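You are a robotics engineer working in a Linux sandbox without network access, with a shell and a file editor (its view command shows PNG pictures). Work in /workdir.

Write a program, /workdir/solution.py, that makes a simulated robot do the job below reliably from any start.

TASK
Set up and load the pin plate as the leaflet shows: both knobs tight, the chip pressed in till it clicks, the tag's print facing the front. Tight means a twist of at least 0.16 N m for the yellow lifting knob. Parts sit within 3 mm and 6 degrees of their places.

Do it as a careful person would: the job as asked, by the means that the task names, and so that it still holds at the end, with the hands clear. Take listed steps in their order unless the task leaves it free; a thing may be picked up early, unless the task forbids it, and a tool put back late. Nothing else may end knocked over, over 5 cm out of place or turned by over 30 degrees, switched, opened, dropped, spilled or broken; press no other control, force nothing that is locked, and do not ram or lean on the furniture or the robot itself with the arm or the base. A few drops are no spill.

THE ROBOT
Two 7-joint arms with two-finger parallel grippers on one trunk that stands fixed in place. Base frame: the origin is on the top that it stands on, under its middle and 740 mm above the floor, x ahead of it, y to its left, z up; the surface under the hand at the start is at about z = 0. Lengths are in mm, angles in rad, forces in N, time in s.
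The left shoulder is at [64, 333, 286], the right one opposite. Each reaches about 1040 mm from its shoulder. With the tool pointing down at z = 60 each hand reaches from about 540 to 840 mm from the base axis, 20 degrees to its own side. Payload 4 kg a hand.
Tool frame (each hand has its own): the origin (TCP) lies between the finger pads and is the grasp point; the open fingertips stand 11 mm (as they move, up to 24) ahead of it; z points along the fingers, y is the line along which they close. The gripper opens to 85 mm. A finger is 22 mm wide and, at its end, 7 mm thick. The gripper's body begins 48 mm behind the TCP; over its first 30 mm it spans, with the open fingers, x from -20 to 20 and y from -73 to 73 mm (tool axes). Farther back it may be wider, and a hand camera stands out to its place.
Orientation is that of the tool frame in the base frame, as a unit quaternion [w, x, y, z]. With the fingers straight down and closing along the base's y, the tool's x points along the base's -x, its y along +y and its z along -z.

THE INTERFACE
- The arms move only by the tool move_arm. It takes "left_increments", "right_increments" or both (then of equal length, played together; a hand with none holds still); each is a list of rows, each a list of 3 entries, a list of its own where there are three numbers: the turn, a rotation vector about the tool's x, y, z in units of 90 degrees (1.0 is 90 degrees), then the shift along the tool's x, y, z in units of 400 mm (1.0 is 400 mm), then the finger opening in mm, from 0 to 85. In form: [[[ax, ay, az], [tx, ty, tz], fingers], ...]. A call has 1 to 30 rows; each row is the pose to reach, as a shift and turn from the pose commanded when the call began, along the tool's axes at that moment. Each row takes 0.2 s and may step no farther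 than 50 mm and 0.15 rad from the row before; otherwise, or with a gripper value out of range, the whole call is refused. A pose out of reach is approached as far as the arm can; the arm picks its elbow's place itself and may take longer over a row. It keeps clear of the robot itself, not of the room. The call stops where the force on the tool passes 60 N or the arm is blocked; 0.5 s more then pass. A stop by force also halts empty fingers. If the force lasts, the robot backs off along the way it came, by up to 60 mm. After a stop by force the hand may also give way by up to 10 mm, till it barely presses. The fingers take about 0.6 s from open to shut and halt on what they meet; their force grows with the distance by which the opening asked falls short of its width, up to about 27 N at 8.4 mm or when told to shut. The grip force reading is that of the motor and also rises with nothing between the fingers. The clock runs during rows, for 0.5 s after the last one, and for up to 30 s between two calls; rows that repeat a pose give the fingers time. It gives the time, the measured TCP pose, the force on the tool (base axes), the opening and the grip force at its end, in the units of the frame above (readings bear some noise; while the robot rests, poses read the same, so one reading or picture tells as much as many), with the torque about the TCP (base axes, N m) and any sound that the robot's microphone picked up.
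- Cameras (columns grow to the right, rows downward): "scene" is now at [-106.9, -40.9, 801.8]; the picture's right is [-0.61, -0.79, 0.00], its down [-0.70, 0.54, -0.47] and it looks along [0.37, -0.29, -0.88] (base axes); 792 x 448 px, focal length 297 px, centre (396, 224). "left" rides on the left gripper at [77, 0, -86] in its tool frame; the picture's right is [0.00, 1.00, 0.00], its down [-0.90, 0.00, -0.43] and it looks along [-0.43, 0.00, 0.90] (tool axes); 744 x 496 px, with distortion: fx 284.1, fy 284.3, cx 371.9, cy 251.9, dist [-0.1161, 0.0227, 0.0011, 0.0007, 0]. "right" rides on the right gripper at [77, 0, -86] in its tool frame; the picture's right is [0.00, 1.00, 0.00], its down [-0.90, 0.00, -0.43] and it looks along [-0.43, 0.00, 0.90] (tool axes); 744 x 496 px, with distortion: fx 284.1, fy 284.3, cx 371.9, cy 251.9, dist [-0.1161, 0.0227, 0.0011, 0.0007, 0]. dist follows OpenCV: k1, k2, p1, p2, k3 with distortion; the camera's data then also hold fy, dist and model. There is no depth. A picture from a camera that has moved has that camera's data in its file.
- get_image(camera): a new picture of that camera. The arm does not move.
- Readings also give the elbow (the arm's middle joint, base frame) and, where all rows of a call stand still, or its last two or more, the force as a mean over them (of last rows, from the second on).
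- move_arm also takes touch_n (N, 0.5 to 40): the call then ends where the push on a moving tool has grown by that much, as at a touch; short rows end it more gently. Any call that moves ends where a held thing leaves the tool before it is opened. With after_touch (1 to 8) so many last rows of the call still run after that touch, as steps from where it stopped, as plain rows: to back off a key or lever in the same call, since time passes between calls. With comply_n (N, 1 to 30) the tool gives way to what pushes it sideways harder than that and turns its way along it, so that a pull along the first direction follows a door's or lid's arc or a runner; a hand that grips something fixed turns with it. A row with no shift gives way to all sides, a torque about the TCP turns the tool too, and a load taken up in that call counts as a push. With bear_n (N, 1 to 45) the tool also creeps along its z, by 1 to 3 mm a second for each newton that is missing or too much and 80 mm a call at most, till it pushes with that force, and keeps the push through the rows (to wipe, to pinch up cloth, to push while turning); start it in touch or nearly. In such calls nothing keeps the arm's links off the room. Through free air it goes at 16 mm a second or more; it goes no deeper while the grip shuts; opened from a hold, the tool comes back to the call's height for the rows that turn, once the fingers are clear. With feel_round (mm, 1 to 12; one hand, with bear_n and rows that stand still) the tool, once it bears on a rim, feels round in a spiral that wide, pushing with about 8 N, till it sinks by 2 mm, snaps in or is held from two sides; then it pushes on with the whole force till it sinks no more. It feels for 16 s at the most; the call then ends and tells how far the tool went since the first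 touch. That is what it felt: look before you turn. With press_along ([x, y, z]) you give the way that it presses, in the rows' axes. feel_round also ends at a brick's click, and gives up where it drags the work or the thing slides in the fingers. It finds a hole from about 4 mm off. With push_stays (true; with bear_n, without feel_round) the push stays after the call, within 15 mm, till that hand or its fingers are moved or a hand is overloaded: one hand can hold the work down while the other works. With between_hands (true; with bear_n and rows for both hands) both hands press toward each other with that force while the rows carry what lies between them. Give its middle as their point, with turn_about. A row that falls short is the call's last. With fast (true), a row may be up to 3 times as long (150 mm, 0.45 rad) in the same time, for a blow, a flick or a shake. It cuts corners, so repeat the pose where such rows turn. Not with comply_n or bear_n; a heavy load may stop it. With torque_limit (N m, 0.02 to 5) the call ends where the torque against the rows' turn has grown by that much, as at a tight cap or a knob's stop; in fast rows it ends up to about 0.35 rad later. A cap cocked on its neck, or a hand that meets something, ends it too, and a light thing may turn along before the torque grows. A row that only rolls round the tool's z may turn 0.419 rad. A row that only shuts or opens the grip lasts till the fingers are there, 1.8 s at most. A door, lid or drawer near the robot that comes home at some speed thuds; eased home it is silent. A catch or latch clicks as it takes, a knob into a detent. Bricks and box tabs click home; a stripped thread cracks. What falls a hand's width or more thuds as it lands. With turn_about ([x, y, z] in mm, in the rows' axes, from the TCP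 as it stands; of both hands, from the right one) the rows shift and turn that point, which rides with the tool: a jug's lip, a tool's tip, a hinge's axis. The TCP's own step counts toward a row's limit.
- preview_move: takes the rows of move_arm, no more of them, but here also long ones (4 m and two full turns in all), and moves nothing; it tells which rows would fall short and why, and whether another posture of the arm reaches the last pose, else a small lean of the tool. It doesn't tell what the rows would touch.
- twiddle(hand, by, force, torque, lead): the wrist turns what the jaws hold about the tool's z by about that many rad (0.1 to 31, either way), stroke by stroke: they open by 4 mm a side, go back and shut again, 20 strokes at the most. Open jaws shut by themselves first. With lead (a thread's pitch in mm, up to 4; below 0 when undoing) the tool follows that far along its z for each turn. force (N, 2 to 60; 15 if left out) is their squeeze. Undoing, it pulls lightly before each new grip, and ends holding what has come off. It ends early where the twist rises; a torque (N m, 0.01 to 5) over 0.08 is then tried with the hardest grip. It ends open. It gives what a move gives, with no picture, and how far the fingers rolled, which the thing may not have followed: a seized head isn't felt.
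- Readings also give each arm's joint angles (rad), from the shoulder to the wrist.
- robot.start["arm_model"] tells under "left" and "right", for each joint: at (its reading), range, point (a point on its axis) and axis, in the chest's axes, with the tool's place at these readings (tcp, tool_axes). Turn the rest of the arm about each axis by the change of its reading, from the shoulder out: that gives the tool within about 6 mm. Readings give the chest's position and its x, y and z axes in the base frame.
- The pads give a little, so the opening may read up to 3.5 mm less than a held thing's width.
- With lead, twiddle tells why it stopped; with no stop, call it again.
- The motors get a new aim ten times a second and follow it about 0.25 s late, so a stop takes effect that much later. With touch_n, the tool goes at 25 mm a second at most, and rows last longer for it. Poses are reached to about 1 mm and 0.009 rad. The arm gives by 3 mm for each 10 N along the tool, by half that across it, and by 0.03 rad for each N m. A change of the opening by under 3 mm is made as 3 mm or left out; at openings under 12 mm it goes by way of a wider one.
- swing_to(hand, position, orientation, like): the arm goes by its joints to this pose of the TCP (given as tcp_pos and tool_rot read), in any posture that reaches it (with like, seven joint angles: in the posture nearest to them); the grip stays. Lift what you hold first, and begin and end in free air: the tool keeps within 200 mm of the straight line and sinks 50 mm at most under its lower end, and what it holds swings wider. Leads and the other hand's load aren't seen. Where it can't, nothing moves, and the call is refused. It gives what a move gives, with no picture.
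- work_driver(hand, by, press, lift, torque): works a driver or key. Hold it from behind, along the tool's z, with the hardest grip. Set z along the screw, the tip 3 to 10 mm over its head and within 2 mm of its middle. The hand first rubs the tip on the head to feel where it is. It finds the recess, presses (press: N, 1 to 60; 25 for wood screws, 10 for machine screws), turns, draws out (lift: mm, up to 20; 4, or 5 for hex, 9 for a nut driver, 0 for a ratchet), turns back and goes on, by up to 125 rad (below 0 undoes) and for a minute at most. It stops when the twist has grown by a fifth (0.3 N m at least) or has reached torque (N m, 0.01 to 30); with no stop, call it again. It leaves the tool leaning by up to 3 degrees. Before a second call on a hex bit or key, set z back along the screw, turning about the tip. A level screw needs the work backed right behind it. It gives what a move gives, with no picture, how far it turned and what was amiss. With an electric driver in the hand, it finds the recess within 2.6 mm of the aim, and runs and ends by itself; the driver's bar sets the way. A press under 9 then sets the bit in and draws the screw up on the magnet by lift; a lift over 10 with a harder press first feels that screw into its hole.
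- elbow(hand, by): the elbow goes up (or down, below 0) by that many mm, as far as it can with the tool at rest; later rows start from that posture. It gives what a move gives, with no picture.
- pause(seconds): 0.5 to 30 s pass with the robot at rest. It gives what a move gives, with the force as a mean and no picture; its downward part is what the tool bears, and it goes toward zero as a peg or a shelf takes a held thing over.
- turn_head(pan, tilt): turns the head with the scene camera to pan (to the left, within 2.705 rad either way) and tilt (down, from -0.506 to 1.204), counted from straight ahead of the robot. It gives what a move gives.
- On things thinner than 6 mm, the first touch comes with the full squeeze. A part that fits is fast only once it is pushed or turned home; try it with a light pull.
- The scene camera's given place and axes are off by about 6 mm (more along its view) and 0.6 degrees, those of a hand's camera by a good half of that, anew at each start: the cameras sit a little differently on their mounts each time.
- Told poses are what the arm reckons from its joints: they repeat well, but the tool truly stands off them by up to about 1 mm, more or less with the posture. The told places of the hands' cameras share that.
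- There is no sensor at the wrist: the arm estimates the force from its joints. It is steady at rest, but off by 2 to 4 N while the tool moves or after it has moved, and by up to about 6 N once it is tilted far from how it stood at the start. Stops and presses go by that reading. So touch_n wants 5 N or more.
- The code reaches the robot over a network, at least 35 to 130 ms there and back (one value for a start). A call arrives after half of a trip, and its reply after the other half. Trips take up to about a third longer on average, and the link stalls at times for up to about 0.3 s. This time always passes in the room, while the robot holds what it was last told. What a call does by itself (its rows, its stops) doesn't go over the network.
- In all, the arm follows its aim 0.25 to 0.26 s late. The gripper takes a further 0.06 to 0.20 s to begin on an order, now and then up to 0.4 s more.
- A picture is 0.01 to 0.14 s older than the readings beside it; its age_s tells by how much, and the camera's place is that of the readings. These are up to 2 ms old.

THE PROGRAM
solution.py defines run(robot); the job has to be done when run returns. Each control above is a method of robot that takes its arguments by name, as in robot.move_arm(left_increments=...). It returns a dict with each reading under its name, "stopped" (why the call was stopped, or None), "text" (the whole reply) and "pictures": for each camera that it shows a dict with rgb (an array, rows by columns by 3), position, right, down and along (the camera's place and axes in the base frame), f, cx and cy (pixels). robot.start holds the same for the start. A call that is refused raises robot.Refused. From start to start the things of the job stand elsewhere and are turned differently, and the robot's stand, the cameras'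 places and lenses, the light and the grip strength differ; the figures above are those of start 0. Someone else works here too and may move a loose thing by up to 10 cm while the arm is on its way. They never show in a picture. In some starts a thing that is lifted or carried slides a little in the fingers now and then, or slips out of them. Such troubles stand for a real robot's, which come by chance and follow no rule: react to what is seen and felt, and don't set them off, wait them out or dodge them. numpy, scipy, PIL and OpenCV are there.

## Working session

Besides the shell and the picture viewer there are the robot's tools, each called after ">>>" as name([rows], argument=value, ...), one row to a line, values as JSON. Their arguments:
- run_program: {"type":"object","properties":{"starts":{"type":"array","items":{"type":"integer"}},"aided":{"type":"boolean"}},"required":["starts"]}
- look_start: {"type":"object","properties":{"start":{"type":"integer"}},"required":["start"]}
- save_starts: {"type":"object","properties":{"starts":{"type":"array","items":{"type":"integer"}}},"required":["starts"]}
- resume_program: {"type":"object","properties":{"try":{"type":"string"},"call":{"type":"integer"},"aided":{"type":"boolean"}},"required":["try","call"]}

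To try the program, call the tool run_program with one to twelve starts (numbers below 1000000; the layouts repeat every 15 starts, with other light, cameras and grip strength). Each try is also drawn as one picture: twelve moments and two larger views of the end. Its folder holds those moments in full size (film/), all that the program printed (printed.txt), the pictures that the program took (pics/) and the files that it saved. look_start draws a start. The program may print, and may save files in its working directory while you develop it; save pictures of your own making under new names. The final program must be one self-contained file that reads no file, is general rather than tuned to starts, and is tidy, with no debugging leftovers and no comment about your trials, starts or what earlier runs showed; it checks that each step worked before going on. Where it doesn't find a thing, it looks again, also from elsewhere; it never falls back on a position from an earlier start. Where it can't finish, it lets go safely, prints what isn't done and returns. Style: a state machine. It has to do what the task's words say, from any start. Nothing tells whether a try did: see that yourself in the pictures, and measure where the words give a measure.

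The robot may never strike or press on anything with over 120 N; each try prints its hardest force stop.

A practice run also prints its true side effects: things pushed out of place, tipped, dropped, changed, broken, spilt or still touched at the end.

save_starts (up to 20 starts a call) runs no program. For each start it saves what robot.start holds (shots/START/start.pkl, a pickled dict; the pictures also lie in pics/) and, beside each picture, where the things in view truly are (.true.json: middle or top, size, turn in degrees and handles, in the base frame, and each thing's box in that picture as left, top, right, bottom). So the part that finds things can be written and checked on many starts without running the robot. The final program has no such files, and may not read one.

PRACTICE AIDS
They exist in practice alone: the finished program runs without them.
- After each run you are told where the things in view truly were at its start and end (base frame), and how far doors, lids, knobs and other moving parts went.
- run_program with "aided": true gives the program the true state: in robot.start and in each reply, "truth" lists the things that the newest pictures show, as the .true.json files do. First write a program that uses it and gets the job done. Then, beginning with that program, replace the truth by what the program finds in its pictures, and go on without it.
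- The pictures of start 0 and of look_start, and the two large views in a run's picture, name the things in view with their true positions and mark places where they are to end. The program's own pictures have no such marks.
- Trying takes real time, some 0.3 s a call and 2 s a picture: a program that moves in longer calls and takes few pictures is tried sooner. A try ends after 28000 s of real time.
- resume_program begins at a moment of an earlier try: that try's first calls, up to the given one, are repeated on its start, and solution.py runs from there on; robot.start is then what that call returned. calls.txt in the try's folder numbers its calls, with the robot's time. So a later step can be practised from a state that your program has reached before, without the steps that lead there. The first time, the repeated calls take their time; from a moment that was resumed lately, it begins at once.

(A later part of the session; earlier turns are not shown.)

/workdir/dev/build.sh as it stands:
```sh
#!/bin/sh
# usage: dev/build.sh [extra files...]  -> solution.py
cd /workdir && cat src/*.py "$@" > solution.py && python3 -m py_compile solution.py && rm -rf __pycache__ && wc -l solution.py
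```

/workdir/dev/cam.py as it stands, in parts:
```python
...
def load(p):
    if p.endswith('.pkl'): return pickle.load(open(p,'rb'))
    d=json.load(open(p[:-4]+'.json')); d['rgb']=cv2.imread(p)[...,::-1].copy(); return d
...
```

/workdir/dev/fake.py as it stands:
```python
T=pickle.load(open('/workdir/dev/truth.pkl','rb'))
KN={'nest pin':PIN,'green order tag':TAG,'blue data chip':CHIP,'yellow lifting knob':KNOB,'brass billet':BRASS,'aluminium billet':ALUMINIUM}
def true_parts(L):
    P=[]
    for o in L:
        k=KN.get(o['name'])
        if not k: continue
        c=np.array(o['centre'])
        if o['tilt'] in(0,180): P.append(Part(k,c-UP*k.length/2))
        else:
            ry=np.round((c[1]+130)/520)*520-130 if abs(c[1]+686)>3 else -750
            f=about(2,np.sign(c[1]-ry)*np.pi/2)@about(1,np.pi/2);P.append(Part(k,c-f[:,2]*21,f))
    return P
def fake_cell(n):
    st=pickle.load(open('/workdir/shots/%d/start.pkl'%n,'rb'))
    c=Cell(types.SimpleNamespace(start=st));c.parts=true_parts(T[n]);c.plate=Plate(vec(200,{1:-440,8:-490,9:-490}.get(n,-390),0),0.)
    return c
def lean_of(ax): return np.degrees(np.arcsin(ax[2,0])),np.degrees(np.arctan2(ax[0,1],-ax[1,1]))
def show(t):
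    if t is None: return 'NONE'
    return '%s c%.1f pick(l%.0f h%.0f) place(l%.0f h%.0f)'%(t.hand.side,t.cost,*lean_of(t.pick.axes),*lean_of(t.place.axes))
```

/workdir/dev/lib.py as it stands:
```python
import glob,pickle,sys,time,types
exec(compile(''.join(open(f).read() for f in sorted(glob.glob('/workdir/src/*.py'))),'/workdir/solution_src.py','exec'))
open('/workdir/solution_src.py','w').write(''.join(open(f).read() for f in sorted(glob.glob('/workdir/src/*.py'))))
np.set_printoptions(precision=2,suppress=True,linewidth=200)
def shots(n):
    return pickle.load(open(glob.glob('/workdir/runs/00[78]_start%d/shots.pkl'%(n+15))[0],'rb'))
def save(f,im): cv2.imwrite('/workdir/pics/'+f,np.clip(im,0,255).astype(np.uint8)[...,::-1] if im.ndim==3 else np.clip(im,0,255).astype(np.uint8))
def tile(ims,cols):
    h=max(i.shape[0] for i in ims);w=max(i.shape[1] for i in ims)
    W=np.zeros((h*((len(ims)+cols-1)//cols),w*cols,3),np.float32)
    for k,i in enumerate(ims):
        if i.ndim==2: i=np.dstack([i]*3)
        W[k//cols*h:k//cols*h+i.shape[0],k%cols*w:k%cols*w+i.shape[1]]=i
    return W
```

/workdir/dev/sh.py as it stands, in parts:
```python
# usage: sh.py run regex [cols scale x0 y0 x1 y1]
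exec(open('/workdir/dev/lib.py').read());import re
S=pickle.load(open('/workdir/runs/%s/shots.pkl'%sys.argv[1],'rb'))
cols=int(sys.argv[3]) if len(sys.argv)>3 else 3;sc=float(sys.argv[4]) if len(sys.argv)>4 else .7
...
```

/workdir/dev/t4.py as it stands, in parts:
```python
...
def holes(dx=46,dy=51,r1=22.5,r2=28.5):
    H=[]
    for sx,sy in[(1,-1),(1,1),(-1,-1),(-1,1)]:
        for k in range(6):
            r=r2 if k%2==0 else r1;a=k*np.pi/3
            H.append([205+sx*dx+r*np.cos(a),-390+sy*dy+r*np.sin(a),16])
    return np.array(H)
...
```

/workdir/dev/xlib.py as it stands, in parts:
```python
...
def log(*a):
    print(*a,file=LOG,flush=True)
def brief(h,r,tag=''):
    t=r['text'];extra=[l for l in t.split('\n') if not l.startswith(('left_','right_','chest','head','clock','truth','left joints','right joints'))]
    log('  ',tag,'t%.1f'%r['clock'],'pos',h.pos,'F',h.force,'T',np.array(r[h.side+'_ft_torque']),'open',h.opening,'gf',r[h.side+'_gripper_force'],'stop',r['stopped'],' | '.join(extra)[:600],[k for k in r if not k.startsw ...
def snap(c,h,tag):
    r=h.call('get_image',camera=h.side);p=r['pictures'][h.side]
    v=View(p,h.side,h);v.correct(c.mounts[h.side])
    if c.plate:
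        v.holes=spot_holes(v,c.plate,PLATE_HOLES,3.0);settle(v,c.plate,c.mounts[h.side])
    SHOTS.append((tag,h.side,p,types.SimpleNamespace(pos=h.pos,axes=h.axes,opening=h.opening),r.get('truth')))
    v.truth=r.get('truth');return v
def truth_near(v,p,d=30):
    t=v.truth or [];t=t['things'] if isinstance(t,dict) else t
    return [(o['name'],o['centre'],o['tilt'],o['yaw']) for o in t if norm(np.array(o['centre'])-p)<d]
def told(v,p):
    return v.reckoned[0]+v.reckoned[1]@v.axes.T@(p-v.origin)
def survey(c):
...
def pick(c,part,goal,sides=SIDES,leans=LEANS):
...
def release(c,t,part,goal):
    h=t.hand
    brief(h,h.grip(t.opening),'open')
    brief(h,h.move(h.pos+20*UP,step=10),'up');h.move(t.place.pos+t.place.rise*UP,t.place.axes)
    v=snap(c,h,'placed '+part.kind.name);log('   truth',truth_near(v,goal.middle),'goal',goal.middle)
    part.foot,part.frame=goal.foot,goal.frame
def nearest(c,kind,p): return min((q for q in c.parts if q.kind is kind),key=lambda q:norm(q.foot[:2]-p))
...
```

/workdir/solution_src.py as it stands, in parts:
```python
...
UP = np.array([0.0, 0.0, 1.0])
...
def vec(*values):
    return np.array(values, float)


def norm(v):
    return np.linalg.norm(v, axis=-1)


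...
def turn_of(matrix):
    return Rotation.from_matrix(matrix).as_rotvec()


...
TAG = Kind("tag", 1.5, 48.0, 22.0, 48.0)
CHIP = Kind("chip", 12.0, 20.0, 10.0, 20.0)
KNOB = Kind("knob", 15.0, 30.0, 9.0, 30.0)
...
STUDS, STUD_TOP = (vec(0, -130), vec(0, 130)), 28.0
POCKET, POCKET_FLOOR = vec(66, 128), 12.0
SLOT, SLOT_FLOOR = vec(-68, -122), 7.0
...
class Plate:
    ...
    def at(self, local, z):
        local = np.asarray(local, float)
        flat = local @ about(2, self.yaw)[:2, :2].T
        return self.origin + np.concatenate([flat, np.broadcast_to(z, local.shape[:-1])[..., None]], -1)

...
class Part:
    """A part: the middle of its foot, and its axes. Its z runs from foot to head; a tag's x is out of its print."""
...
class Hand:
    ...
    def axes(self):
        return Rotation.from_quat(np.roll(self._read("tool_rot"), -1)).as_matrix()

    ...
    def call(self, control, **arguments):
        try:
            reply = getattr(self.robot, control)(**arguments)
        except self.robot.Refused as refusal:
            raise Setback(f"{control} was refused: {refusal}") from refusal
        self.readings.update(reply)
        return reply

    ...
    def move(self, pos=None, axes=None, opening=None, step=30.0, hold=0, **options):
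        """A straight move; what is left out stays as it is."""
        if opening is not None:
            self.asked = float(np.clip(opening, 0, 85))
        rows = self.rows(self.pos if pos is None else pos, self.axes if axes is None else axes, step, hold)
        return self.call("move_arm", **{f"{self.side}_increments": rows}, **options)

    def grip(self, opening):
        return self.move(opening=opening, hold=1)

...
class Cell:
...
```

View /workdir/pics/m.png

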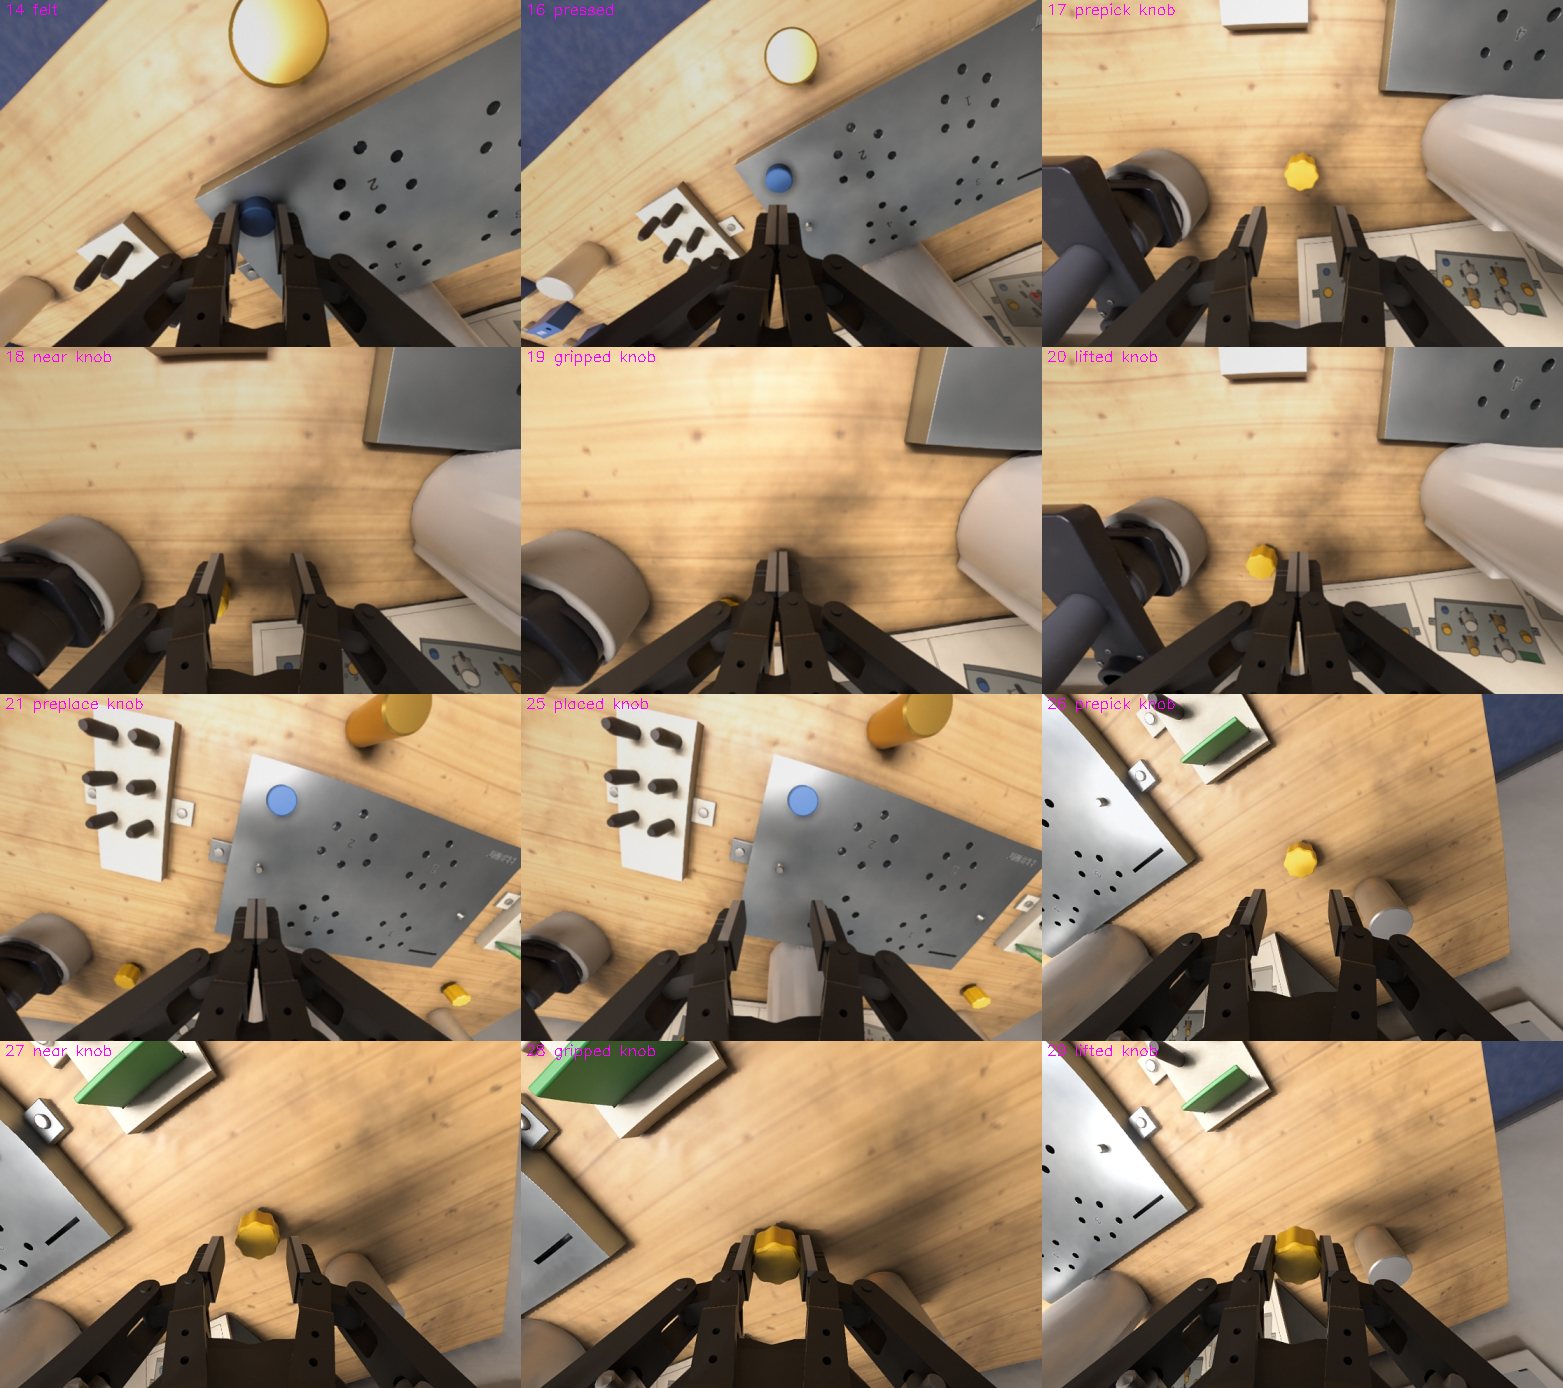

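```bash
cd /workdir && cat >> dev/xlib.py <<'E'
def layout_of(robot):
    t=robot.start['truth'];t=t['things'] if isinstance(t,dict) else t
    b=[o['centre'] for o in t if 'billet' in o['name']]
    return min(range(15),key=lambda n:sum(min(norm(np.array(x)-o['centre']) for o in T[n]) for x in b))
def setup(robot):
    c=Cell(robot);n=layout_of(robot);survey(c);c.parts=true_parts(T[n]);pl=c.plate
    for p in c.parts: p.foot=pl.at(p.foot[:2]-(200,{1:-440,8:-490,9:-490}.get(n,-390)),p.foot[2])
    return c
E
sed -i "s/extra=\[l for l in t.split('\\\\n') if not l.startswith(('left_'/extra=[l for l in t.split('\\\\n') if not l.startswith(('stopped','left_'/" dev/xlib.py
cat > dev/x2.py <<'E'
def run(robot):
  try:
    c=setup(robot);pl=c.plate
    def down(t,goal,gap,over=2,n=8):
        h=t.hand;aim=t.place.pos+t.bias
        brief(h,h.move(aim+gap*UP,t.place.axes),'down1');log('   err',h.pos-aim-gap*UP,np.degrees(turn_of(h.axes@t.place.axes.T)))
        v=snap(c,h,'over');log('   bias',told(v,goal.middle)-goal.middle,len(v.holes[0]))
        brief(h,h.move(aim-over*UP,t.place.axes,touch_n=n,step=4),'insert');log('   err',h.pos-aim)
        v=snap(c,h,'inserted');log('   truth',truth_near(v,goal.middle))
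        return h,aim
    def feel(h,aim,goal,n=12):
        brief(h,h.move(bear_n=n,feel_round=4,press_along=(h.axes.T@-UP).tolist(),hold=1),'feel');log('   err',h.pos-aim)
        v=snap(c,h,'felt');log('   truth',truth_near(v,goal.middle))
    def chip():
        part=nearest(c,CHIP,(0,0));goal=Part(CHIP,pl.at(POCKET,12));t=pick(c,part,goal,leans=np.radians([0]))
        h,aim=down(t,goal,14);feel(h,aim,goal)
        release(c,t,part,goal)
        h.grip(0);top=pl.at(POCKET,32)+t.bias;pos=top-h.axes@vec(0,0,24)
        brief(h,h.move(pos+15*UP),'over');brief(h,h.move(pos-10*UP,touch_n=6,step=3),'touch top');log('   err',h.pos-pos)
        for n in(15,22,30,38,45):
            r=h.move(bear_n=n,hold=6);brief(h,r,'press top %d'%n);log('   err',h.pos-pos)
            if 'click' in r['text']: break
        h.move(pos+60*UP);v=snap(c,h,'pressed');log('   truth',truth_near(v,goal.middle))
    def knob(src,stud):
        part=nearest(c,KNOB,src);goal=Part(KNOB,pl.at(STUDS[stud],22))
        t=pick(c,part,goal,leans=[0.])
        h,aim=down(t,goal,12,4)
        for k in range(3):
            r=h.call('twiddle',hand=h.side,by=25,force=15,torque=0.2,lead=1.25);brief(h,r,'twiddle');log('   err',h.pos-aim)
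            v=snap(c,h,'twiddled');log('   truth',truth_near(v,goal.middle))
            if r['stopped']: break
        release(c,t,part,goal)
    def tag():
        part=nearest(c,TAG,(0,0));goal=Part(TAG,pl.at(SLOT,7));t=pick(c,part,goal,leans=np.radians([12,24,36]))
        h,aim=down(t,goal,18,4);feel(h,aim,goal)
        release(c,t,part,goal)
    for f in(chip,lambda:knob((29,-158),1),tag,lambda:knob((50,-654),0)):
        try: f()
        except Exception as e: log('FAIL',repr(e))
  finally: pickle.dump(SHOTS,open('shots.pkl','wb'))
E
dev/build.sh dev/xlib.py dev/fake.py dev/x2.py
```

```text
989 solution.py
```

>>> run_program(starts=[15,4,6], aided=true)

```text
start 15: the program ran to its end; ended at 538 s after 130 calls; force stops 0; side effects: none; picture: runs/011_start15/film.png
truly, at the start (base frame, mm): nest pin middle [286.0, -668.0, 25.0], turned 90.0 degrees; nest pin middle [286.0, -632.0, 25.0], turned 90.0 degrees; nest pin middle [250.0, -668.0, 25.0], turned 90.0 degrees; nest pin middle [286.0, -148.0, 25.0], turned 90.0 degrees; nest pin middle [286.0, -112.0, 25.0], turned 90.0 degrees; nest pin middle [250.0, -148.0, 25.0], turned 90.0 degrees; nest pin middle [250.0, -632.0, 25.0], turned 90.0 degrees; nest pin middle [214.0, -668.0, 25.0], turned 90.0 degrees; nest pin middle [214.0, -632.0, 25.0], turned 90.0 degrees; nest pin middle [250.0, -112.0, 25.0], turned 90.0 degrees; nest pin middle [214.0, -148.0, 25.0], turned 90.0 degrees; nest pin middle [214.0, -112.0, 25.0], turned 90.0 degrees; brass billet middle [343.0, -739.0, 30.0], turned 109.0 degrees; aluminium billet middle [286.0, 40.0, 30.0], turned -28.0 degrees; aluminium billet middle [-38.0, -703.0, 30.0], turned 36.0 degrees; brass billet middle [344.0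, -316.0, 30.0], turned 36.0 degrees
truly, at the end (base frame, mm): nest pin middle [286.0, -668.0, 25.0], turned 90.0 degrees; nest pin middle [286.0, -632.0, 25.0], turned 90.0 degrees; nest pin middle [250.0, -668.0, 25.0], turned 90.0 degrees; nest pin middle [286.0, -148.0, 25.0], turned 90.0 degrees; nest pin middle [250.0, -148.0, 25.0], turned 90.0 degrees; nest pin middle [250.0, -632.0, 25.0], turned 90.0 degrees; nest pin middle [214.0, -668.0, 25.0], turned 90.0 degrees; nest pin middle [214.0, -632.0, 25.0], turned 90.0 degrees; nest pin middle [214.0, -148.0, 25.0], turned 90.0 degrees; nest pin middle [214.0, -112.0, 25.0], turned 90.0 degrees; brass billet middle [343.0, -739.0, 30.0], turned 109.0 degrees; aluminium billet middle [286.0, 40.0, 30.0], turned -28.0 degrees; aluminium billet middle [-38.0, -703.0, 30.0], turned 36.0 degrees; brass billet middle [344.0, -316.0, 30.0], turned 36.0 degrees; green order tag middle [132.0, -512.0, 31.0], turned 90.0 degrees; yellow lifting knob middle [200.0, -520.0, 37.0], turned 21.0 degrees

start 4: the program ran to its end; ended at 314 s after 103 calls; force stops 0; side effects: none; picture: runs/011_start4/film.png
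truly, at the start (base frame, mm): nest pin middle [286.0, -668.0, 25.0], turned 90.0 degrees; nest pin middle [286.0, -632.0, 25.0], turned 90.0 degrees; nest pin middle [250.0, -668.0, 25.0], turned 90.0 degrees; nest pin middle [286.0, -148.0, 25.0], turned 90.0 degrees; nest pin middle [286.0, -112.0, 25.0], turned 90.0 degrees; nest pin middle [250.0, -148.0, 25.0], turned 90.0 degrees; nest pin middle [250.0, -632.0, 25.0], turned 90.0 degrees; nest pin middle [214.0, -668.0, 25.0], turned 90.0 degrees; nest pin middle [214.0, -632.0, 25.0], turned 90.0 degrees; nest pin middle [250.0, -112.0, 25.0], turned 90.0 degrees; nest pin middle [214.0, -148.0, 25.0], turned 90.0 degrees; nest pin middle [214.0, -112.0, 25.0], turned 90.0 degrees; brass billet middle [279.0, -774.0, 30.0], turned 66.0 degrees; aluminium billet middle [357.0, -246.0, 30.0], turned -49.0 degrees; aluminium billet middle [363.0, -687.0, 30.0], turned -43.0 degrees; brass billet middle [332.0, -57.0, 30.0], turned -56.0 degrees
truly, at the end (base frame, mm): nest pin middle [286.0, -148.0, 25.0], turned 90.0 degrees; nest pin middle [286.0, -112.0, 25.0], turned 90.0 degrees; nest pin middle [250.0, -148.0, 25.0], turned 90.0 degrees; nest pin middle [250.0, -632.0, 25.0], turned 90.0 degrees; nest pin middle [214.0, -632.0, 25.0], turned 90.0 degrees; nest pin middle [250.0, -112.0, 25.0], turned 90.0 degrees; nest pin middle [214.0, -148.0, 25.0], turned 90.0 degrees; nest pin middle [214.0, -112.0, 25.0], turned 90.0 degrees; brass billet middle [279.0, -774.0, 30.0], turned 66.0 degrees; aluminium billet middle [357.0, -246.0, 30.0], turned -49.0 degrees; brass billet middle [332.0, -57.0, 30.0], turned -56.0 degrees; green order tag middle [132.0, -512.0, 31.0], turned 90.0 degrees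; yellow lifting knob middle [16.0, -510.0, 15.0], turned 149.0 degrees; yellow lifting knob middle [200.0, -260.0, 35.0], turned 16.0 degrees; blue data chip middle [266.0, -262.0, 23.0], turned 108.0 degrees; leaflet middle [-131.0, -383.0, 133.0], turned 88.0 degrees

start 6: the program ran to its end; ended at 297 s after 102 calls; force stops 0; side effects: none; picture: runs/011_start6/film.png
truly, at the start (base frame, mm): nest pin middle [286.0, -668.0, 25.0], turned 90.0 degrees; nest pin middle [286.0, -632.0, 25.0], turned 90.0 degrees; nest pin middle [250.0, -668.0, 25.0], turned 90.0 degrees; nest pin middle [286.0, -148.0, 25.0], turned 90.0 degrees; nest pin middle [250.0, -632.0, 25.0], turned 90.0 degrees; nest pin middle [214.0, -668.0, 25.0], turned 90.0 degrees; nest pin middle [214.0, -632.0, 25.0], turned 90.0 degrees; nest pin middle [214.0, -112.0, 25.0], turned 90.0 degrees; brass billet middle [334.0, -534.0, 30.0], turned 38.0 degrees; aluminium billet middle [48.0, -204.0, 30.0], turned 142.0 degrees; aluminium billet middle [107.0, -724.0, 30.0], turned -1.0 degrees; brass billet middle [318.0, -292.0, 30.0], turned -83.0 degrees; green order tag middle [170.0, -650.0, 27.0], turned 90.0 degrees; yellow lifting knob middle [33.0, -532.0, 15.0], turned 96.0 degrees; yellow lifting knob middle [93.0, -118.0, 15.0], turned -169.0 degrees; blue data chip middle [170.0, -124.0, 26.0], turned 90.0 degrees
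truly, at the end (base frame, mm): nest pin middle [286.0, -668.0, 25.0], turned 90.0 degrees; nest pin middle [286.0, -632.0, 25.0], turned 90.0 degrees; nest pin middle [286.0, -148.0, 25.0], turned 90.0 degrees; nest pin middle [286.0, -112.0, 25.0], turned 90.0 degrees; nest pin middle [250.0, -148.0, 25.0], turned 90.0 degrees; nest pin middle [250.0, -632.0, 25.0], turned 90.0 degrees; nest pin middle [250.0, -112.0, 25.0], turned 90.0 degrees; nest pin middle [214.0, -148.0, 25.0], turned 90.0 degrees; nest pin middle [214.0, -112.0, 25.0], turned 90.0 degrees; brass billet middle [334.0, -534.0, 30.0], turned 38.0 degrees; aluminium billet middle [48.0, -204.0, 30.0], turned 142.0 degrees; aluminium billet middle [107.0, -724.0, 30.0], turned -1.0 degrees; brass billet middle [318.0, -292.0, 30.0], turned -83.0 degrees; green order tag middle [132.0, -512.0, 31.0], turned 90.0 degrees; yellow lifting knob middle [33.0, -532.0, 15.0], turned 96.0 degrees; yellow lifting knob middle [200.0, -260.0, 36.0], turned 26.0 degrees
```

```bash
cd /workdir && for d in runs/011_*; do echo "== $d"; cut -c1-400 $d/log.txt | sed 's/; the commanded pose now lies.*got//; s/; the commanded pose is now the measured one//' | grep -v -E '^   (down1|down2|lift1|lift2|up|bias|open|over) '; done
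```

```text
== runs/011_start15
Plate(origin=array([ 200.96, -390.46,   -0.42]), yaw=np.float64(-0.0019539099753791986)) {'right': array([ 0.2 , -0.02, -3.19,  0.  , -0.  ,  0.  ]), 'left': array([0.82, 3.13, 1.53, 0.  , 0.  , 0.  ])}
chip [ 107.46 -133.27   -0.42] [ 267.21 -262.59   11.58] left c0.7 pick(l0 h-45) place(l0 h-30) [-1.  0. 34.]
   err [0.33 0.68 0.12] [-0.11  0.04  0.08]
   grip t42.9 pos [ 108.5 -133.3   34. ] F [-0.2  1.7  1. ] T [-0.15 -0.01 -0.05] open 23.7 gf 44.8 stop None  []
   truth [('blue data chip', [107.0, -133.0, 90.0], 180, -168.0)] expected [ 107.98 -133.44   89.7 ]
   err [-0.4  -0.24  0.27] [-0.02  0.36 -0.02]
   insert t51.8 pos [ 267.5 -262.8   46.9] F [-0.1  1.2  1.2] T [-0.16  0.05 -0.05] open 23.7 gf 44.9 stop stopped in row 5 (left hand): the force on the tool changed by as much as was asked  []
   err [-0.1  -0.14  1.57]
   truth [('blue data chip', [266.0, -262.0, 23.0], 180, -153.0)]
   feel t69.1 pos [ 267.1 -262.6   47.1] F [7.2 2.4 7. ] T [-0.28 -0.17  0.1 ] open 23.7 gf 45.3 stop None the left tool went since the first touch: [-0.5, 0.3, 0.2] ['the left tool went since the first touch']
   err [-0.5   0.06  1.77]
   truth [('blue data chip', [266.0, -262.0, 23.0], 179, -150.0)]
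   truth [('blue data chip', [266.0, -262.0, 23.0], 180, -150.0)] goal [ 267.21 -262.59   21.58]
   touch top t77.7 pos [ 266.3 -262.5   56.9] F [-0.2 -0.1  0.6] T [-0.1   0.31  0.05] open 0.0 gf 32.6 stop stopped in row 8 (left hand): the force on the tool changed by as much as was asked  []
   err [-0.53 -0.31  1.57]
   press top 15 t79.7 pos [ 266.6 -263.1   56.7] F [-1.4  5.1 15. ] T [0.1  0.37 0.05] open 0.0 gf 34.8 stop None  []
   err [-0.23 -0.91  1.37]
   press top 22 t81.7 pos [ 266.6 -263.2   56.7] F [-2.2  7.8 21.1] T [0.19 0.41 0.03] open 0.0 gf 35.1 stop None  []
   err [-0.23 -1.01  1.37]
   press top 30 t83.6 pos [ 266.7 -263.2   56.6] F [-3.7 11.9 30.2] T [0.32 0.45 0.03] open 0.0 gf 34.9 stop None  []
   err [-0.13 -1.01  1.27]
   press top 38 t85.6 pos [ 266.7 -263.2   56.6] F [-4.8 15.3 38. ] T [0.38 0.46 0.04] open 0.0 gf 34.9 stop None  []
   err [-0.13 -1.01  1.27]
   press top 45 t87.6 pos [ 266.8 -263.2   56.5] F [-5.8 17.9 44.1] T [0.48 0.48 0.01] open 0.0 gf 35.3 stop None  []
   err [-0.03 -1.01  1.17]
   truth [('blue data chip', [266.0, -262.0, 23.0], 180, -150.0)]
knob [  30.41 -158.12   -0.42] [ 201.21 -260.46   21.58] left c1.8 pick(l0 h0) place(l0 h15) [ 0.  0. 33.]
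   err [ 0.09 -0.2   0.66] [-0.11  0.11  0.  ]
   grip t98.4 pos [  29.9 -158.3   33.4] F [0.1 1.5 0.4] T [-0.18  0.1   0.08] open 29.6 gf 45.2 stop None  []
   truth [('yellow lifting knob', [29.0, -158.0, 95.0], 1, 107.0)] expected [  29.8  -158.04   95.1 ]
   err [-0.5   1.03 -0.12] [ 0.01 -0.11  0.17]
   insert t106.5 pos [ 200.8 -259.7   60. ] F [-0.1  1.7  1.2] T [-0.16  0.1   0.17] open 29.6 gf 44.8 stop stopped in row 4 (left hand): the force on the tool changed by as much as was asked  []
   err [-0.3   0.43  5.38]
   truth [('yellow lifting knob', [200.0, -260.0, 42.0], 0, 122.0)]
   twiddle t170.6 pos [ 200.2 -259.9   57. ] F [-0.4  1.2  1.3] T [-0.09  0.05  0.05] open 44.0 gf 0.1 stop None fingers rolled: 17.453 | strokes: 6 ['fingers rolled', 'strokes']
   err [-0.9   0.23  2.38]
   truth [('yellow lifting knob', [200.0, -260.0, 38.0], 0, -159.0)]
   twiddle t251.2 pos [ 199.9 -259.7   54.6] F [-0.8  1.6  0.5] T [-0.42 -0.17  0.09] open 44.0 gf 0.0 stop the twist at the wrist rose to the torque asked for fingers rolled: 15.045 | strokes: 7 ['fingers rolled', 'strokes']
   err [-1.2   0.43 -0.02]
   truth [('yellow lifting knob', [200.0, -260.0, 35.0], 0, 30.0)]
   truth [('yellow lifting knob', [200.0, -260.0, 35.0], 0, 30.0)] goal [ 201.21 -260.46   36.58]
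tag [ 170.45 -650.4     2.58] [ 132.72 -512.32    6.58] right c1.9 pick(l36 h180) place(l36 h180) [-24.   0.  39.]
   err [ 0.41 -0.14  0.17] [-0.11 -0.11  0.04]
   grip t276.2 pos [ 174.4 -650.8   48.4] F [3.1 0.1 0. ] T [-0.17  0.39 -0.17] open 50.0 gf 44.7 stop None  []
   truth [('green order tag', [169.0, -651.0, 105.0], 0, 90.0)] expected [ 170.29 -650.94  104.33]
   err [-1.24  0.66 -0.93] [0.25 0.11 0.04]
   insert t282.8 pos [ 136.2 -512.7   65.1] F [ 3.5 -0.5 -0.4] T [-0.08  0.26 -0.15] open 50.0 gf 44.2 stop stopped in row 3 (right hand): the force on the tool changed by as much as was asked  []
   err [-0.14 -0.14 13.27]
   truth [('green order tag', [131.0, -512.0, 44.0], 1, 90.0)]
   feel t301.9 pos [ 139.3 -513.3   51.9] F [-3.  12.5  6.7] T [ 0.19  0.55 -0.42] open 50.0 gf 44.0 stop None the right tool went since the first touch: [2.7, -0.4, -0.2] ['the right tool went since the first touch']
   err [ 2.96 -0.74  0.07]
   truth [('green order tag', [133.0, -513.0, 31.0], 4, 90.0)]
   truth [('green order tag', [132.0, -512.0, 31.0], 0, 90.0)] goal [ 132.72 -512.32   30.58]
knob [  50.44 -654.16   -0.42] [ 200.71 -520.46   21.58] right c3.0 pick(l0 h-30) place(l0 h15) [ 0.  0. 33.]
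   err [-0.8  -0.34  0.13] [ 0.27 -0.31 -0.02]
   grip t320.9 pos [  49.4 -654.8   32.2] F [ 1.7 -1.3  0.3] T [0.08 0.21 0.01] open 30.3 gf 45.4 stop None  []
   truth [('yellow lifting knob', [51.0, -654.0, 96.0], 0, -2.0)] expected [  50.6  -654.11   94.5 ]
   err [ 0.57 -0.05  0.26] [-0.1  -0.13  0.06]
   insert t328.9 pos [ 200.2 -520.5   60.2] F [ 0.3  0.4 -0.5] T [ 0.07 -0.1  -0.16] open 30.3 gf 45.1 stop stopped in row 4 (right hand): the force on the tool changed by as much as was asked  []
   err [-0.13  0.75  5.76]
   truth [('yellow lifting knob', [200.0, -520.0, 44.0], 0, 42.0)]
   twiddle t399.1 pos [ 199.7 -520.9   55.6] F [ 2.  -1.1 -1.4] T [ 0.06  0.2  -0.1 ] open 44.0 gf 0.0 stop None fingers rolled: 14.521 | strokes: 6 ['fingers rolled', 'strokes']
   err [-0.63  0.35  1.16]
   truth [('yellow lifting knob', [200.0, -520.0, 39.0], 0, -71.0)]
   twiddle t462.5 pos [ 200.  -520.4   56. ] F [ 1.5 -1.2 -0.3] T [ 0.09  0.36 -0.04] open 43.3 gf 0.1 stop None fingers rolled: 5.376 | strokes: 7 ['fingers rolled', 'strokes']
   err [-0.33  0.85  1.56]
   truth [('yellow lifting knob', [200.0, -520.0, 38.0], 0, -18.0)]
   twiddle t532.7 pos [ 200.1 -520.2   56. ] F [ 1.7 -1.  -1.5] T [ 0.14  0.32 -0.02] open 44.0 gf 0.0 stop None fingers rolled: 5.603 | strokes: 8 ['fingers rolled', 'strokes']
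   err [-0.23  1.05  1.56]
   truth [('yellow lifting knob', [200.0, -520.0, 37.0], 0, 21.0)]
   truth [('yellow lifting knob', [200.0, -520.0, 37.0], 0, 21.0)] goal [ 200.71 -520.46   36.58]
== runs/011_start4
Plate(origin=array([ 199.59, -390.32,   -0.35]), yaw=np.float64(0.00024183944192518518)) {'right': array([ 0.99, -0.47,  7.11,  0.  , -0.  , -0.  ]), 'left': array([ 1.49, -0.02, -3.9 ,  0.  ,  0.01, -0.01])}
chip [ 171.53 -137.33   15.65] [ 265.56 -262.3    11.65] left c0.6 pick(l0 h-30) place(l0 h-30) [-1.  0. 34.]
   err [-0.    0.55 -0.91] [ 0.11 -0.03 -0.27]
   grip t42.5 pos [ 171.8 -137.5   49.7] F [ 0.3 -0.5 -2. ] T [-0.02  0.22  0.07] open 24.0 gf 23.5 stop None  []
   truth [('blue data chip', [172.0, -137.0, 90.0], 1, 107.0)] expected [ 171.   -136.86   89.7 ]
   err [ 0.39  0.17 -0.47] [ 0.    0.   -0.02]
   insert t50.4 pos [ 265.6 -262.5   52.5] F [ 0.6 -0.4  1.6] T [ 0.06  0.27 -0.12] open 24.0 gf 23.8 stop stopped in row 4 (left hand): the force on the tool changed by as much as was asked  []
   err [0.09 0.37 6.63]
   truth [('blue data chip', [266.0, -262.0, 29.0], 1, 108.0)]
   feel t67.6 pos [ 264.9 -262.    49.8] F [ 1.8 -1.   1.4] T [0.22 0.55 0.06] open 24.0 gf 23.4 stop None the left tool went since the first touch: [-0.8, 0.5, -2.8] ['the left tool went since the first touch']
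   err [-0.61  0.87  3.93]
   truth [('blue data chip', [266.0, -262.0, 26.0], 3, 108.0)]
   truth [('blue data chip', [265.0, -262.0, 27.0], 5, 108.0)] goal [ 265.56 -262.3    21.65]
   touch top t75.1 pos [ 264.3 -262.6   60.7] F [-0.2 -2.2  0.1] T [ 0.3   0.14 -0.07] open 0.0 gf 20.2 stop stopped in row 7 (left hand): the force on the tool changed by as much as was asked  []
   err [-0.43 -0.21  4.83]
   press top 15 t77.0 pos [ 264.6 -263.4   56.5] F [-2.   2.  12.9] T [0.38 0.21 0.08] open 0.0 gf 14.4 stop None heard: snap ['heard']
   err [-0.13 -1.01  0.63]
   press top 22 t79.0 pos [ 264.5 -263.5   56.4] F [-3.2  6.  22. ] T [0.5  0.26 0.07] open 0.0 gf 13.7 stop None  []
   err [-0.23 -1.11  0.53]
   press top 30 t80.9 pos [ 264.5 -263.6   56.2] F [-4.5  9.3 29.6] T [0.63 0.28 0.06] open 0.0 gf 14.4 stop None  []
   err [-0.23 -1.21  0.33]
   press top 38 t82.9 pos [ 264.6 -263.7   56.1] F [-5.6 12.6 37.3] T [0.73 0.32 0.08] open 0.0 gf 14.5 stop None  []
   err [-0.13 -1.31  0.23]
   press top 45 t84.8 pos [ 264.6 -263.8   56. ] F [-6.9 16.8 46.4] T [0.83 0.37 0.09] open 0.0 gf 13.9 stop None  []
   err [-0.13 -1.41  0.13]
   truth [('blue data chip', [266.0, -262.0, 23.0], 0, 108.0)]
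knob [  31.52 -135.36   -0.35] [ 199.56 -260.32   21.65] left c1.7 pick(l0 h0) place(l0 h15) [ 0.  0. 33.]
   err [0.15 1.03 0.11] [-0.23  0.23  0.34]
   grip t95.6 pos [  32.1 -134.8   32.7] F [-0.5 -2.2 -1.3] T [0.34 0.12 0.13] open 30.5 gf 23.7 stop None  []
   truth [('yellow lifting knob', [31.0, -136.0, 96.0], 0, 94.0)] expected [  31.43 -135.77   95.3 ]
   err [-0.58  0.12 -0.05] [0.21 0.14 0.06]
   insert t103.5 pos [ 199.7 -259.9   59.5] F [1.6 1.1 1.1] T [ 0.02  0.34 -0.08] open 30.5 gf 24.1 stop stopped in row 4 (left hand): the force on the tool changed by as much as was asked  []
   err [0.92 0.72 5.15]
   truth [('yellow lifting knob', [200.0, -260.0, 42.0], 0, 110.0)]
   twiddle t169.1 pos [ 198.7 -259.3   57. ] F [-0.2 -0.6  0.4] T [0.21 0.33 0.15] open 44.8 gf 0.1 stop None fingers rolled: 17.453 | strokes: 6 ['fingers rolled', 'strokes']
   err [-0.08  1.32  2.65]
   truth [('yellow lifting knob', [200.0, -260.0, 38.0], 0, -170.0)]
   twiddle t229.2 pos [ 199.1 -259.6   55.7] F [-1.2 -2.1 -2.3] T [ 0.4   0.15 -0.04] open 45.2 gf 0.0 stop None fingers rolled: 12.13 | strokes: 5 ['fingers rolled', 'strokes']
   err [0.32 1.02 1.35]
   truth [('yellow lifting knob', [200.0, -260.0, 36.0], 0, -144.0)]
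   twiddle t265.4 pos [ 199.  -260.    55.1] F [ 1.  -0.7 -1.3] T [-0.01  0.36  0.03] open 45.2 gf 0.1 stop the twist at the wrist rose to the torque asked for fingers rolled: 3.368 | strokes: 4 ['fingers rolled', 'strokes']
   err [0.22 0.62 0.75]
   truth [('yellow lifting knob', [200.0, -260.0, 35.0], 0, 16.0)]
   truth [('yellow lifting knob', [200.0, -260.0, 35.0], 0, 16.0)] goal [ 199.56 -260.32   36.65]
tag [ 169.65 -650.33    2.65] [ 131.62 -512.33    6.65] right c1.9 pick(l36 h180) place(l36 h180) [-24.   0.  39.]
   err [-0.37 -0.27  0.42] [-0.11 -0.47  0.04]
   grip t297.4 pos [ 172.7 -650.8   49. ] F [ 0.8 -0.1 -1.4] T [0.26 0.2  0.33] open 50.0 gf 23.7 stop None  []
   truth [('green order tag', [170.0, -650.0, 104.0], 0, 90.0)] expected [ 169.67 -649.99  103.91]
   err [ 0.    0.97 -0.12] [ 0.04 -0.11 -0.25]
   insert t303.6 pos [ 134.3 -511.7   66. ] F [ 0.5 -1.8 -2.8] T [0.21 0.47 0.06] open 50.0 gf 24.2 stop stopped in row 3 (right hand): the force on the tool changed by as much as was asked  []
   err [-0.5   0.47 13.48]
   truth [('green order tag', [131.0, -512.0, 44.0], 0, 90.0)]
   feel t310.7 pos [ 135.6 -511.4   53. ] F [-0.9 -1.8 -2.1] T [0.35 0.25 0.2 ] open 50.0 gf 24.0 stop stopped in row 2 (right hand): it sank and bears again, or is held from two sides the right tool went since the first touch: [0.7, 0.6, 0.1] ['the right tool went since the first touch']
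   err [0.8  0.77 0.48]
   truth [('green order tag', [132.0, -512.0, 31.0], 1, 91.0)]
   truth [('green order tag', [132.0, -512.0, 31.0], 0, 90.0)] goal [ 131.62 -512.33   30.65]
FAIL AttributeError("'NoneType' object has no attribute 'grasp'")
== runs/011_start6
Plate(origin=array([ 201.05, -390.52,   -0.82]), yaw=np.float64(0.00045416523112280625)) {'right': array([ 0.13, -0.01, -3.5 , -0.  ,  0.  , -0.  ]), 'left': array([ 1.82, -0.45, -7.98,  0.  ,  0.  , -0.  ])}
chip [ 170.93 -124.53   15.18] [ 266.99 -262.49   11.18] left c0.7 pick(l0 h-45) place(l0 h-45) [-1.  0. 34.]
   err [0.01 0.73 0.46] [-0.04 -0.11 -0.18]
   grip t42.3 pos [ 171.6 -124.3   49.7] F [0.2 0.  0.5] T [-0.13  0.09  0.02] open 24.1 gf 33.5 stop None  []
   truth [('blue data chip', [171.0, -124.0, 91.0], 0, 90.0)] expected [ 171.84 -123.91   90.4 ]
   err [-0.04 -0.23 -0.21] [ 0.32 -0.13 -0.39]
   insert t50.9 pos [ 267.2 -262.9   50.9] F [ 0.1 -0.7 -1.1] T [-0.01  0.09 -0.01] open 24.1 gf 33.8 stop stopped in row 4 (left hand): the force on the tool changed by as much as was asked  []
   err [-0.34  0.17  5.79]
   truth [('blue data chip', [266.0, -262.0, 28.0], 0, 91.0)]
   feel t68.2 pos [ 265.8 -261.7   49.7] F [11.4 -4.7  7.5] T [-0.06 -0.16  0.07] open 24.1 gf 33.8 stop None the left tool went since the first touch: [-1.4, 1.0, -1.3] ['the left tool went since the first touch']
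   err [-1.74  1.37  4.59]
   truth [('blue data chip', [265.0, -262.0, 26.0], 4, 91.0)]
   truth [('blue data chip', [265.0, -262.0, 26.0], 4, 91.0)] goal [ 266.99 -262.49   21.18]
   touch top t76.6 pos [ 267.  -263.    60.5] F [-1.3  0.5  1. ] T [-0.05 -0.18  0.07] open 0.0 gf 27.2 stop stopped in row 7 (left hand): the force on the tool changed by as much as was asked  []
   err [ 0.16 -0.53  5.39]
   press top 15 t78.6 pos [ 267.2 -263.2   56.3] F [-1.8  5.4 14.1] T [0.13 0.15 0.08] open 0.0 gf 23.5 stop None heard: snap ['heard']
   err [ 0.36 -0.73  1.19]
   press top 22 t80.6 pos [ 267.2 -263.3   56.1] F [-2.9  8.6 21.9] T [0.28 0.19 0.07] open 0.0 gf 23.8 stop None  []
   err [ 0.36 -0.83  0.99]
   press top 30 t82.5 pos [ 267.2 -263.3   56. ] F [-4.  12.  29.5] T [0.38 0.24 0.05] open 0.0 gf 23.7 stop None  []
   err [ 0.36 -0.83  0.89]
   press top 38 t84.5 pos [ 267.2 -263.3   55.9] F [-4.5 14.6 37.7] T [0.44 0.26 0.03] open 0.0 gf 24.0 stop None  []
   err [ 0.36 -0.83  0.79]
   press top 45 t86.5 pos [ 267.2 -263.4   55.8] F [-5.5 17.8 45.4] T [0.56 0.28 0.04] open 0.0 gf 23.9 stop None  []
   err [ 0.36 -0.93  0.69]
   truth [('blue data chip', [266.0, -262.0, 23.0], 0, 92.0)]
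knob [  93.93 -118.57   -0.82] [ 200.99 -260.52   21.18] left c0.7 pick(l0 h-60) place(l0 h-45) [ 0.  0. 33.]
   err [0.17 0.47 0.22] [ 0.06  0.1  -0.16]
   grip t95.7 pos [  94.1 -118.1   32.5] F [ 0.1 -0.8 -0.6] T [-0.03  0.05  0.02] open 29.7 gf 33.5 stop None  []
   truth [('yellow lifting knob', [94.0, -118.0, 95.0], 1, -169.0)] expected [  94.18 -118.43   94.7 ]
   err [-0.35  0.27 -0.04] [0.03 0.36 0.08]
   insert t104.3 pos [ 200.6 -260.3   59. ] F [ 1.3 -0.1  0.6] T [-0.02  0.26  0.04] open 29.7 gf 34.0 stop stopped in row 4 (left hand): the force on the tool changed by as much as was asked  []
   err [-0.25 -0.13  4.76]
   truth [('yellow lifting knob', [200.0, -260.0, 42.0], 0, -153.0)]
   twiddle t167.5 pos [ 199.6 -259.2   55.6] F [ 1.   0.2 -1.1] T [-0.18  0.21  0.05] open 43.9 gf 0.0 stop None fingers rolled: 16.406 | strokes: 6 ['fingers rolled', 'strokes']
   err [-1.25  0.97  1.36]
   truth [('yellow lifting knob', [200.0, -260.0, 38.0], 0, -12.0)]
   twiddle t232.2 pos [ 201.7 -260.1   56.8] F [-0.4 -0.2  0.4] T [-0.08 -0.04  0.07] open 43.9 gf 0.2 stop None fingers rolled: 12.147 | strokes: 6 ['fingers rolled', 'strokes']
   err [0.85 0.07 2.56]
   truth [('yellow lifting knob', [200.0, -260.0, 36.0], 0, 35.0)]
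   twiddle t249.4 pos [ 212.2 -237.1   50.1] F [-0.5  0.   1.5] T [ 0.05 -0.1   0.09] open 0.0 gf 23.6 stop the grip shut on nothing fingers rolled: 0.0 | strokes: 0 ['fingers rolled', 'strokes']
   err [11.35 23.07 -4.14]
   truth [('yellow lifting knob', [200.0, -260.0, 36.0], 0, 24.0)]
   truth [('yellow lifting knob', [200.0, -260.0, 36.0], 0, 26.0)] goal [ 200.99 -260.52   36.18]
tag [ 171.17 -650.53    2.18] [ 133.11 -512.55    6.18] right c1.9 pick(l36 h180) place(l36 h180) [-24.   0.  39.]
   err [-0.26 -0.1   0.44] [-0.07 -0.14 -0.22]
   grip t280.0 pos [ 174.7 -650.6   48.3] F [0.7 0.3 2.9] T [ 0.01 -0.07  0.05] open 50.2 gf 33.9 stop None  []
   truth [('green order tag', [170.0, -651.0, 105.0], 0, 90.0)] expected [ 171.25 -650.76  104.25]
   err [ 0.34 -0.49 -0.37] [ 0.22 -0.25 -0.07]
   insert t287.3 pos [ 136.7 -512.4   52.2] F [1.1 0.6 2. ] T [-0.14  0.    0.  ] open 50.2 gf 34.3 stop stopped in row 6 (right hand): the force on the tool changed by as much as was asked  []
   err [-0.16  0.31  0.63]
   truth [('green order tag', [132.0, -512.0, 31.0], 0, 90.0)]
   feel t293.7 pos [ 136.9 -511.3   52.5] F [0.7 0.7 2. ] T [-0.03  0.09  0.1 ] open 50.2 gf 33.4 stop stopped in row 2 (right hand): it sank and bears again, or is held from two sides the right tool went since the first touch: [0.2, 1.2, 0.4] ['the right tool went since the first touch']
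   err [0.04 1.41 0.93]
   truth [('green order tag', [132.0, -511.0, 31.0], 1, 90.0)]
   truth [('green order tag', [132.0, -512.0, 31.0], 0, 90.0)] goal [ 133.11 -512.55   30.18]
FAIL AttributeError("'NoneType' object has no attribute 'grasp'")
```

```bash
cd /workdir && cat > dev/t13.py <<'E'
exec(open('/workdir/dev/lib.py').read());import re
ims=[]
for run in('011_start15','011_start4','011_start6'):
    S=pickle.load(open('/workdir/runs/%s/shots.pkl'%run,'rb'))
    for k,(tag,side,p,h,t) in enumerate(S):
        if re.search('near chip|gripped chip|lifted chip|placed chip',tag):
            v=270 if 'near' in tag else 245 if 'placed' in tag else 315
            im=cv2.resize(np.asarray(p['rgb'])[v-50:v+50,320:420],None,fx=4,fy=4,interpolation=cv2.INTER_CUBIC)
            im=(255*(im/255.)**.7).astype(np.uint8)
            cv2.putText(im,'%s %s'%(run,tag),(4,14),0,.5,(255,0,255),1);ims.append(im)
save('m.png',tile(ims,4))
E
python3 dev/t13.py
```

```text
(no output)
```

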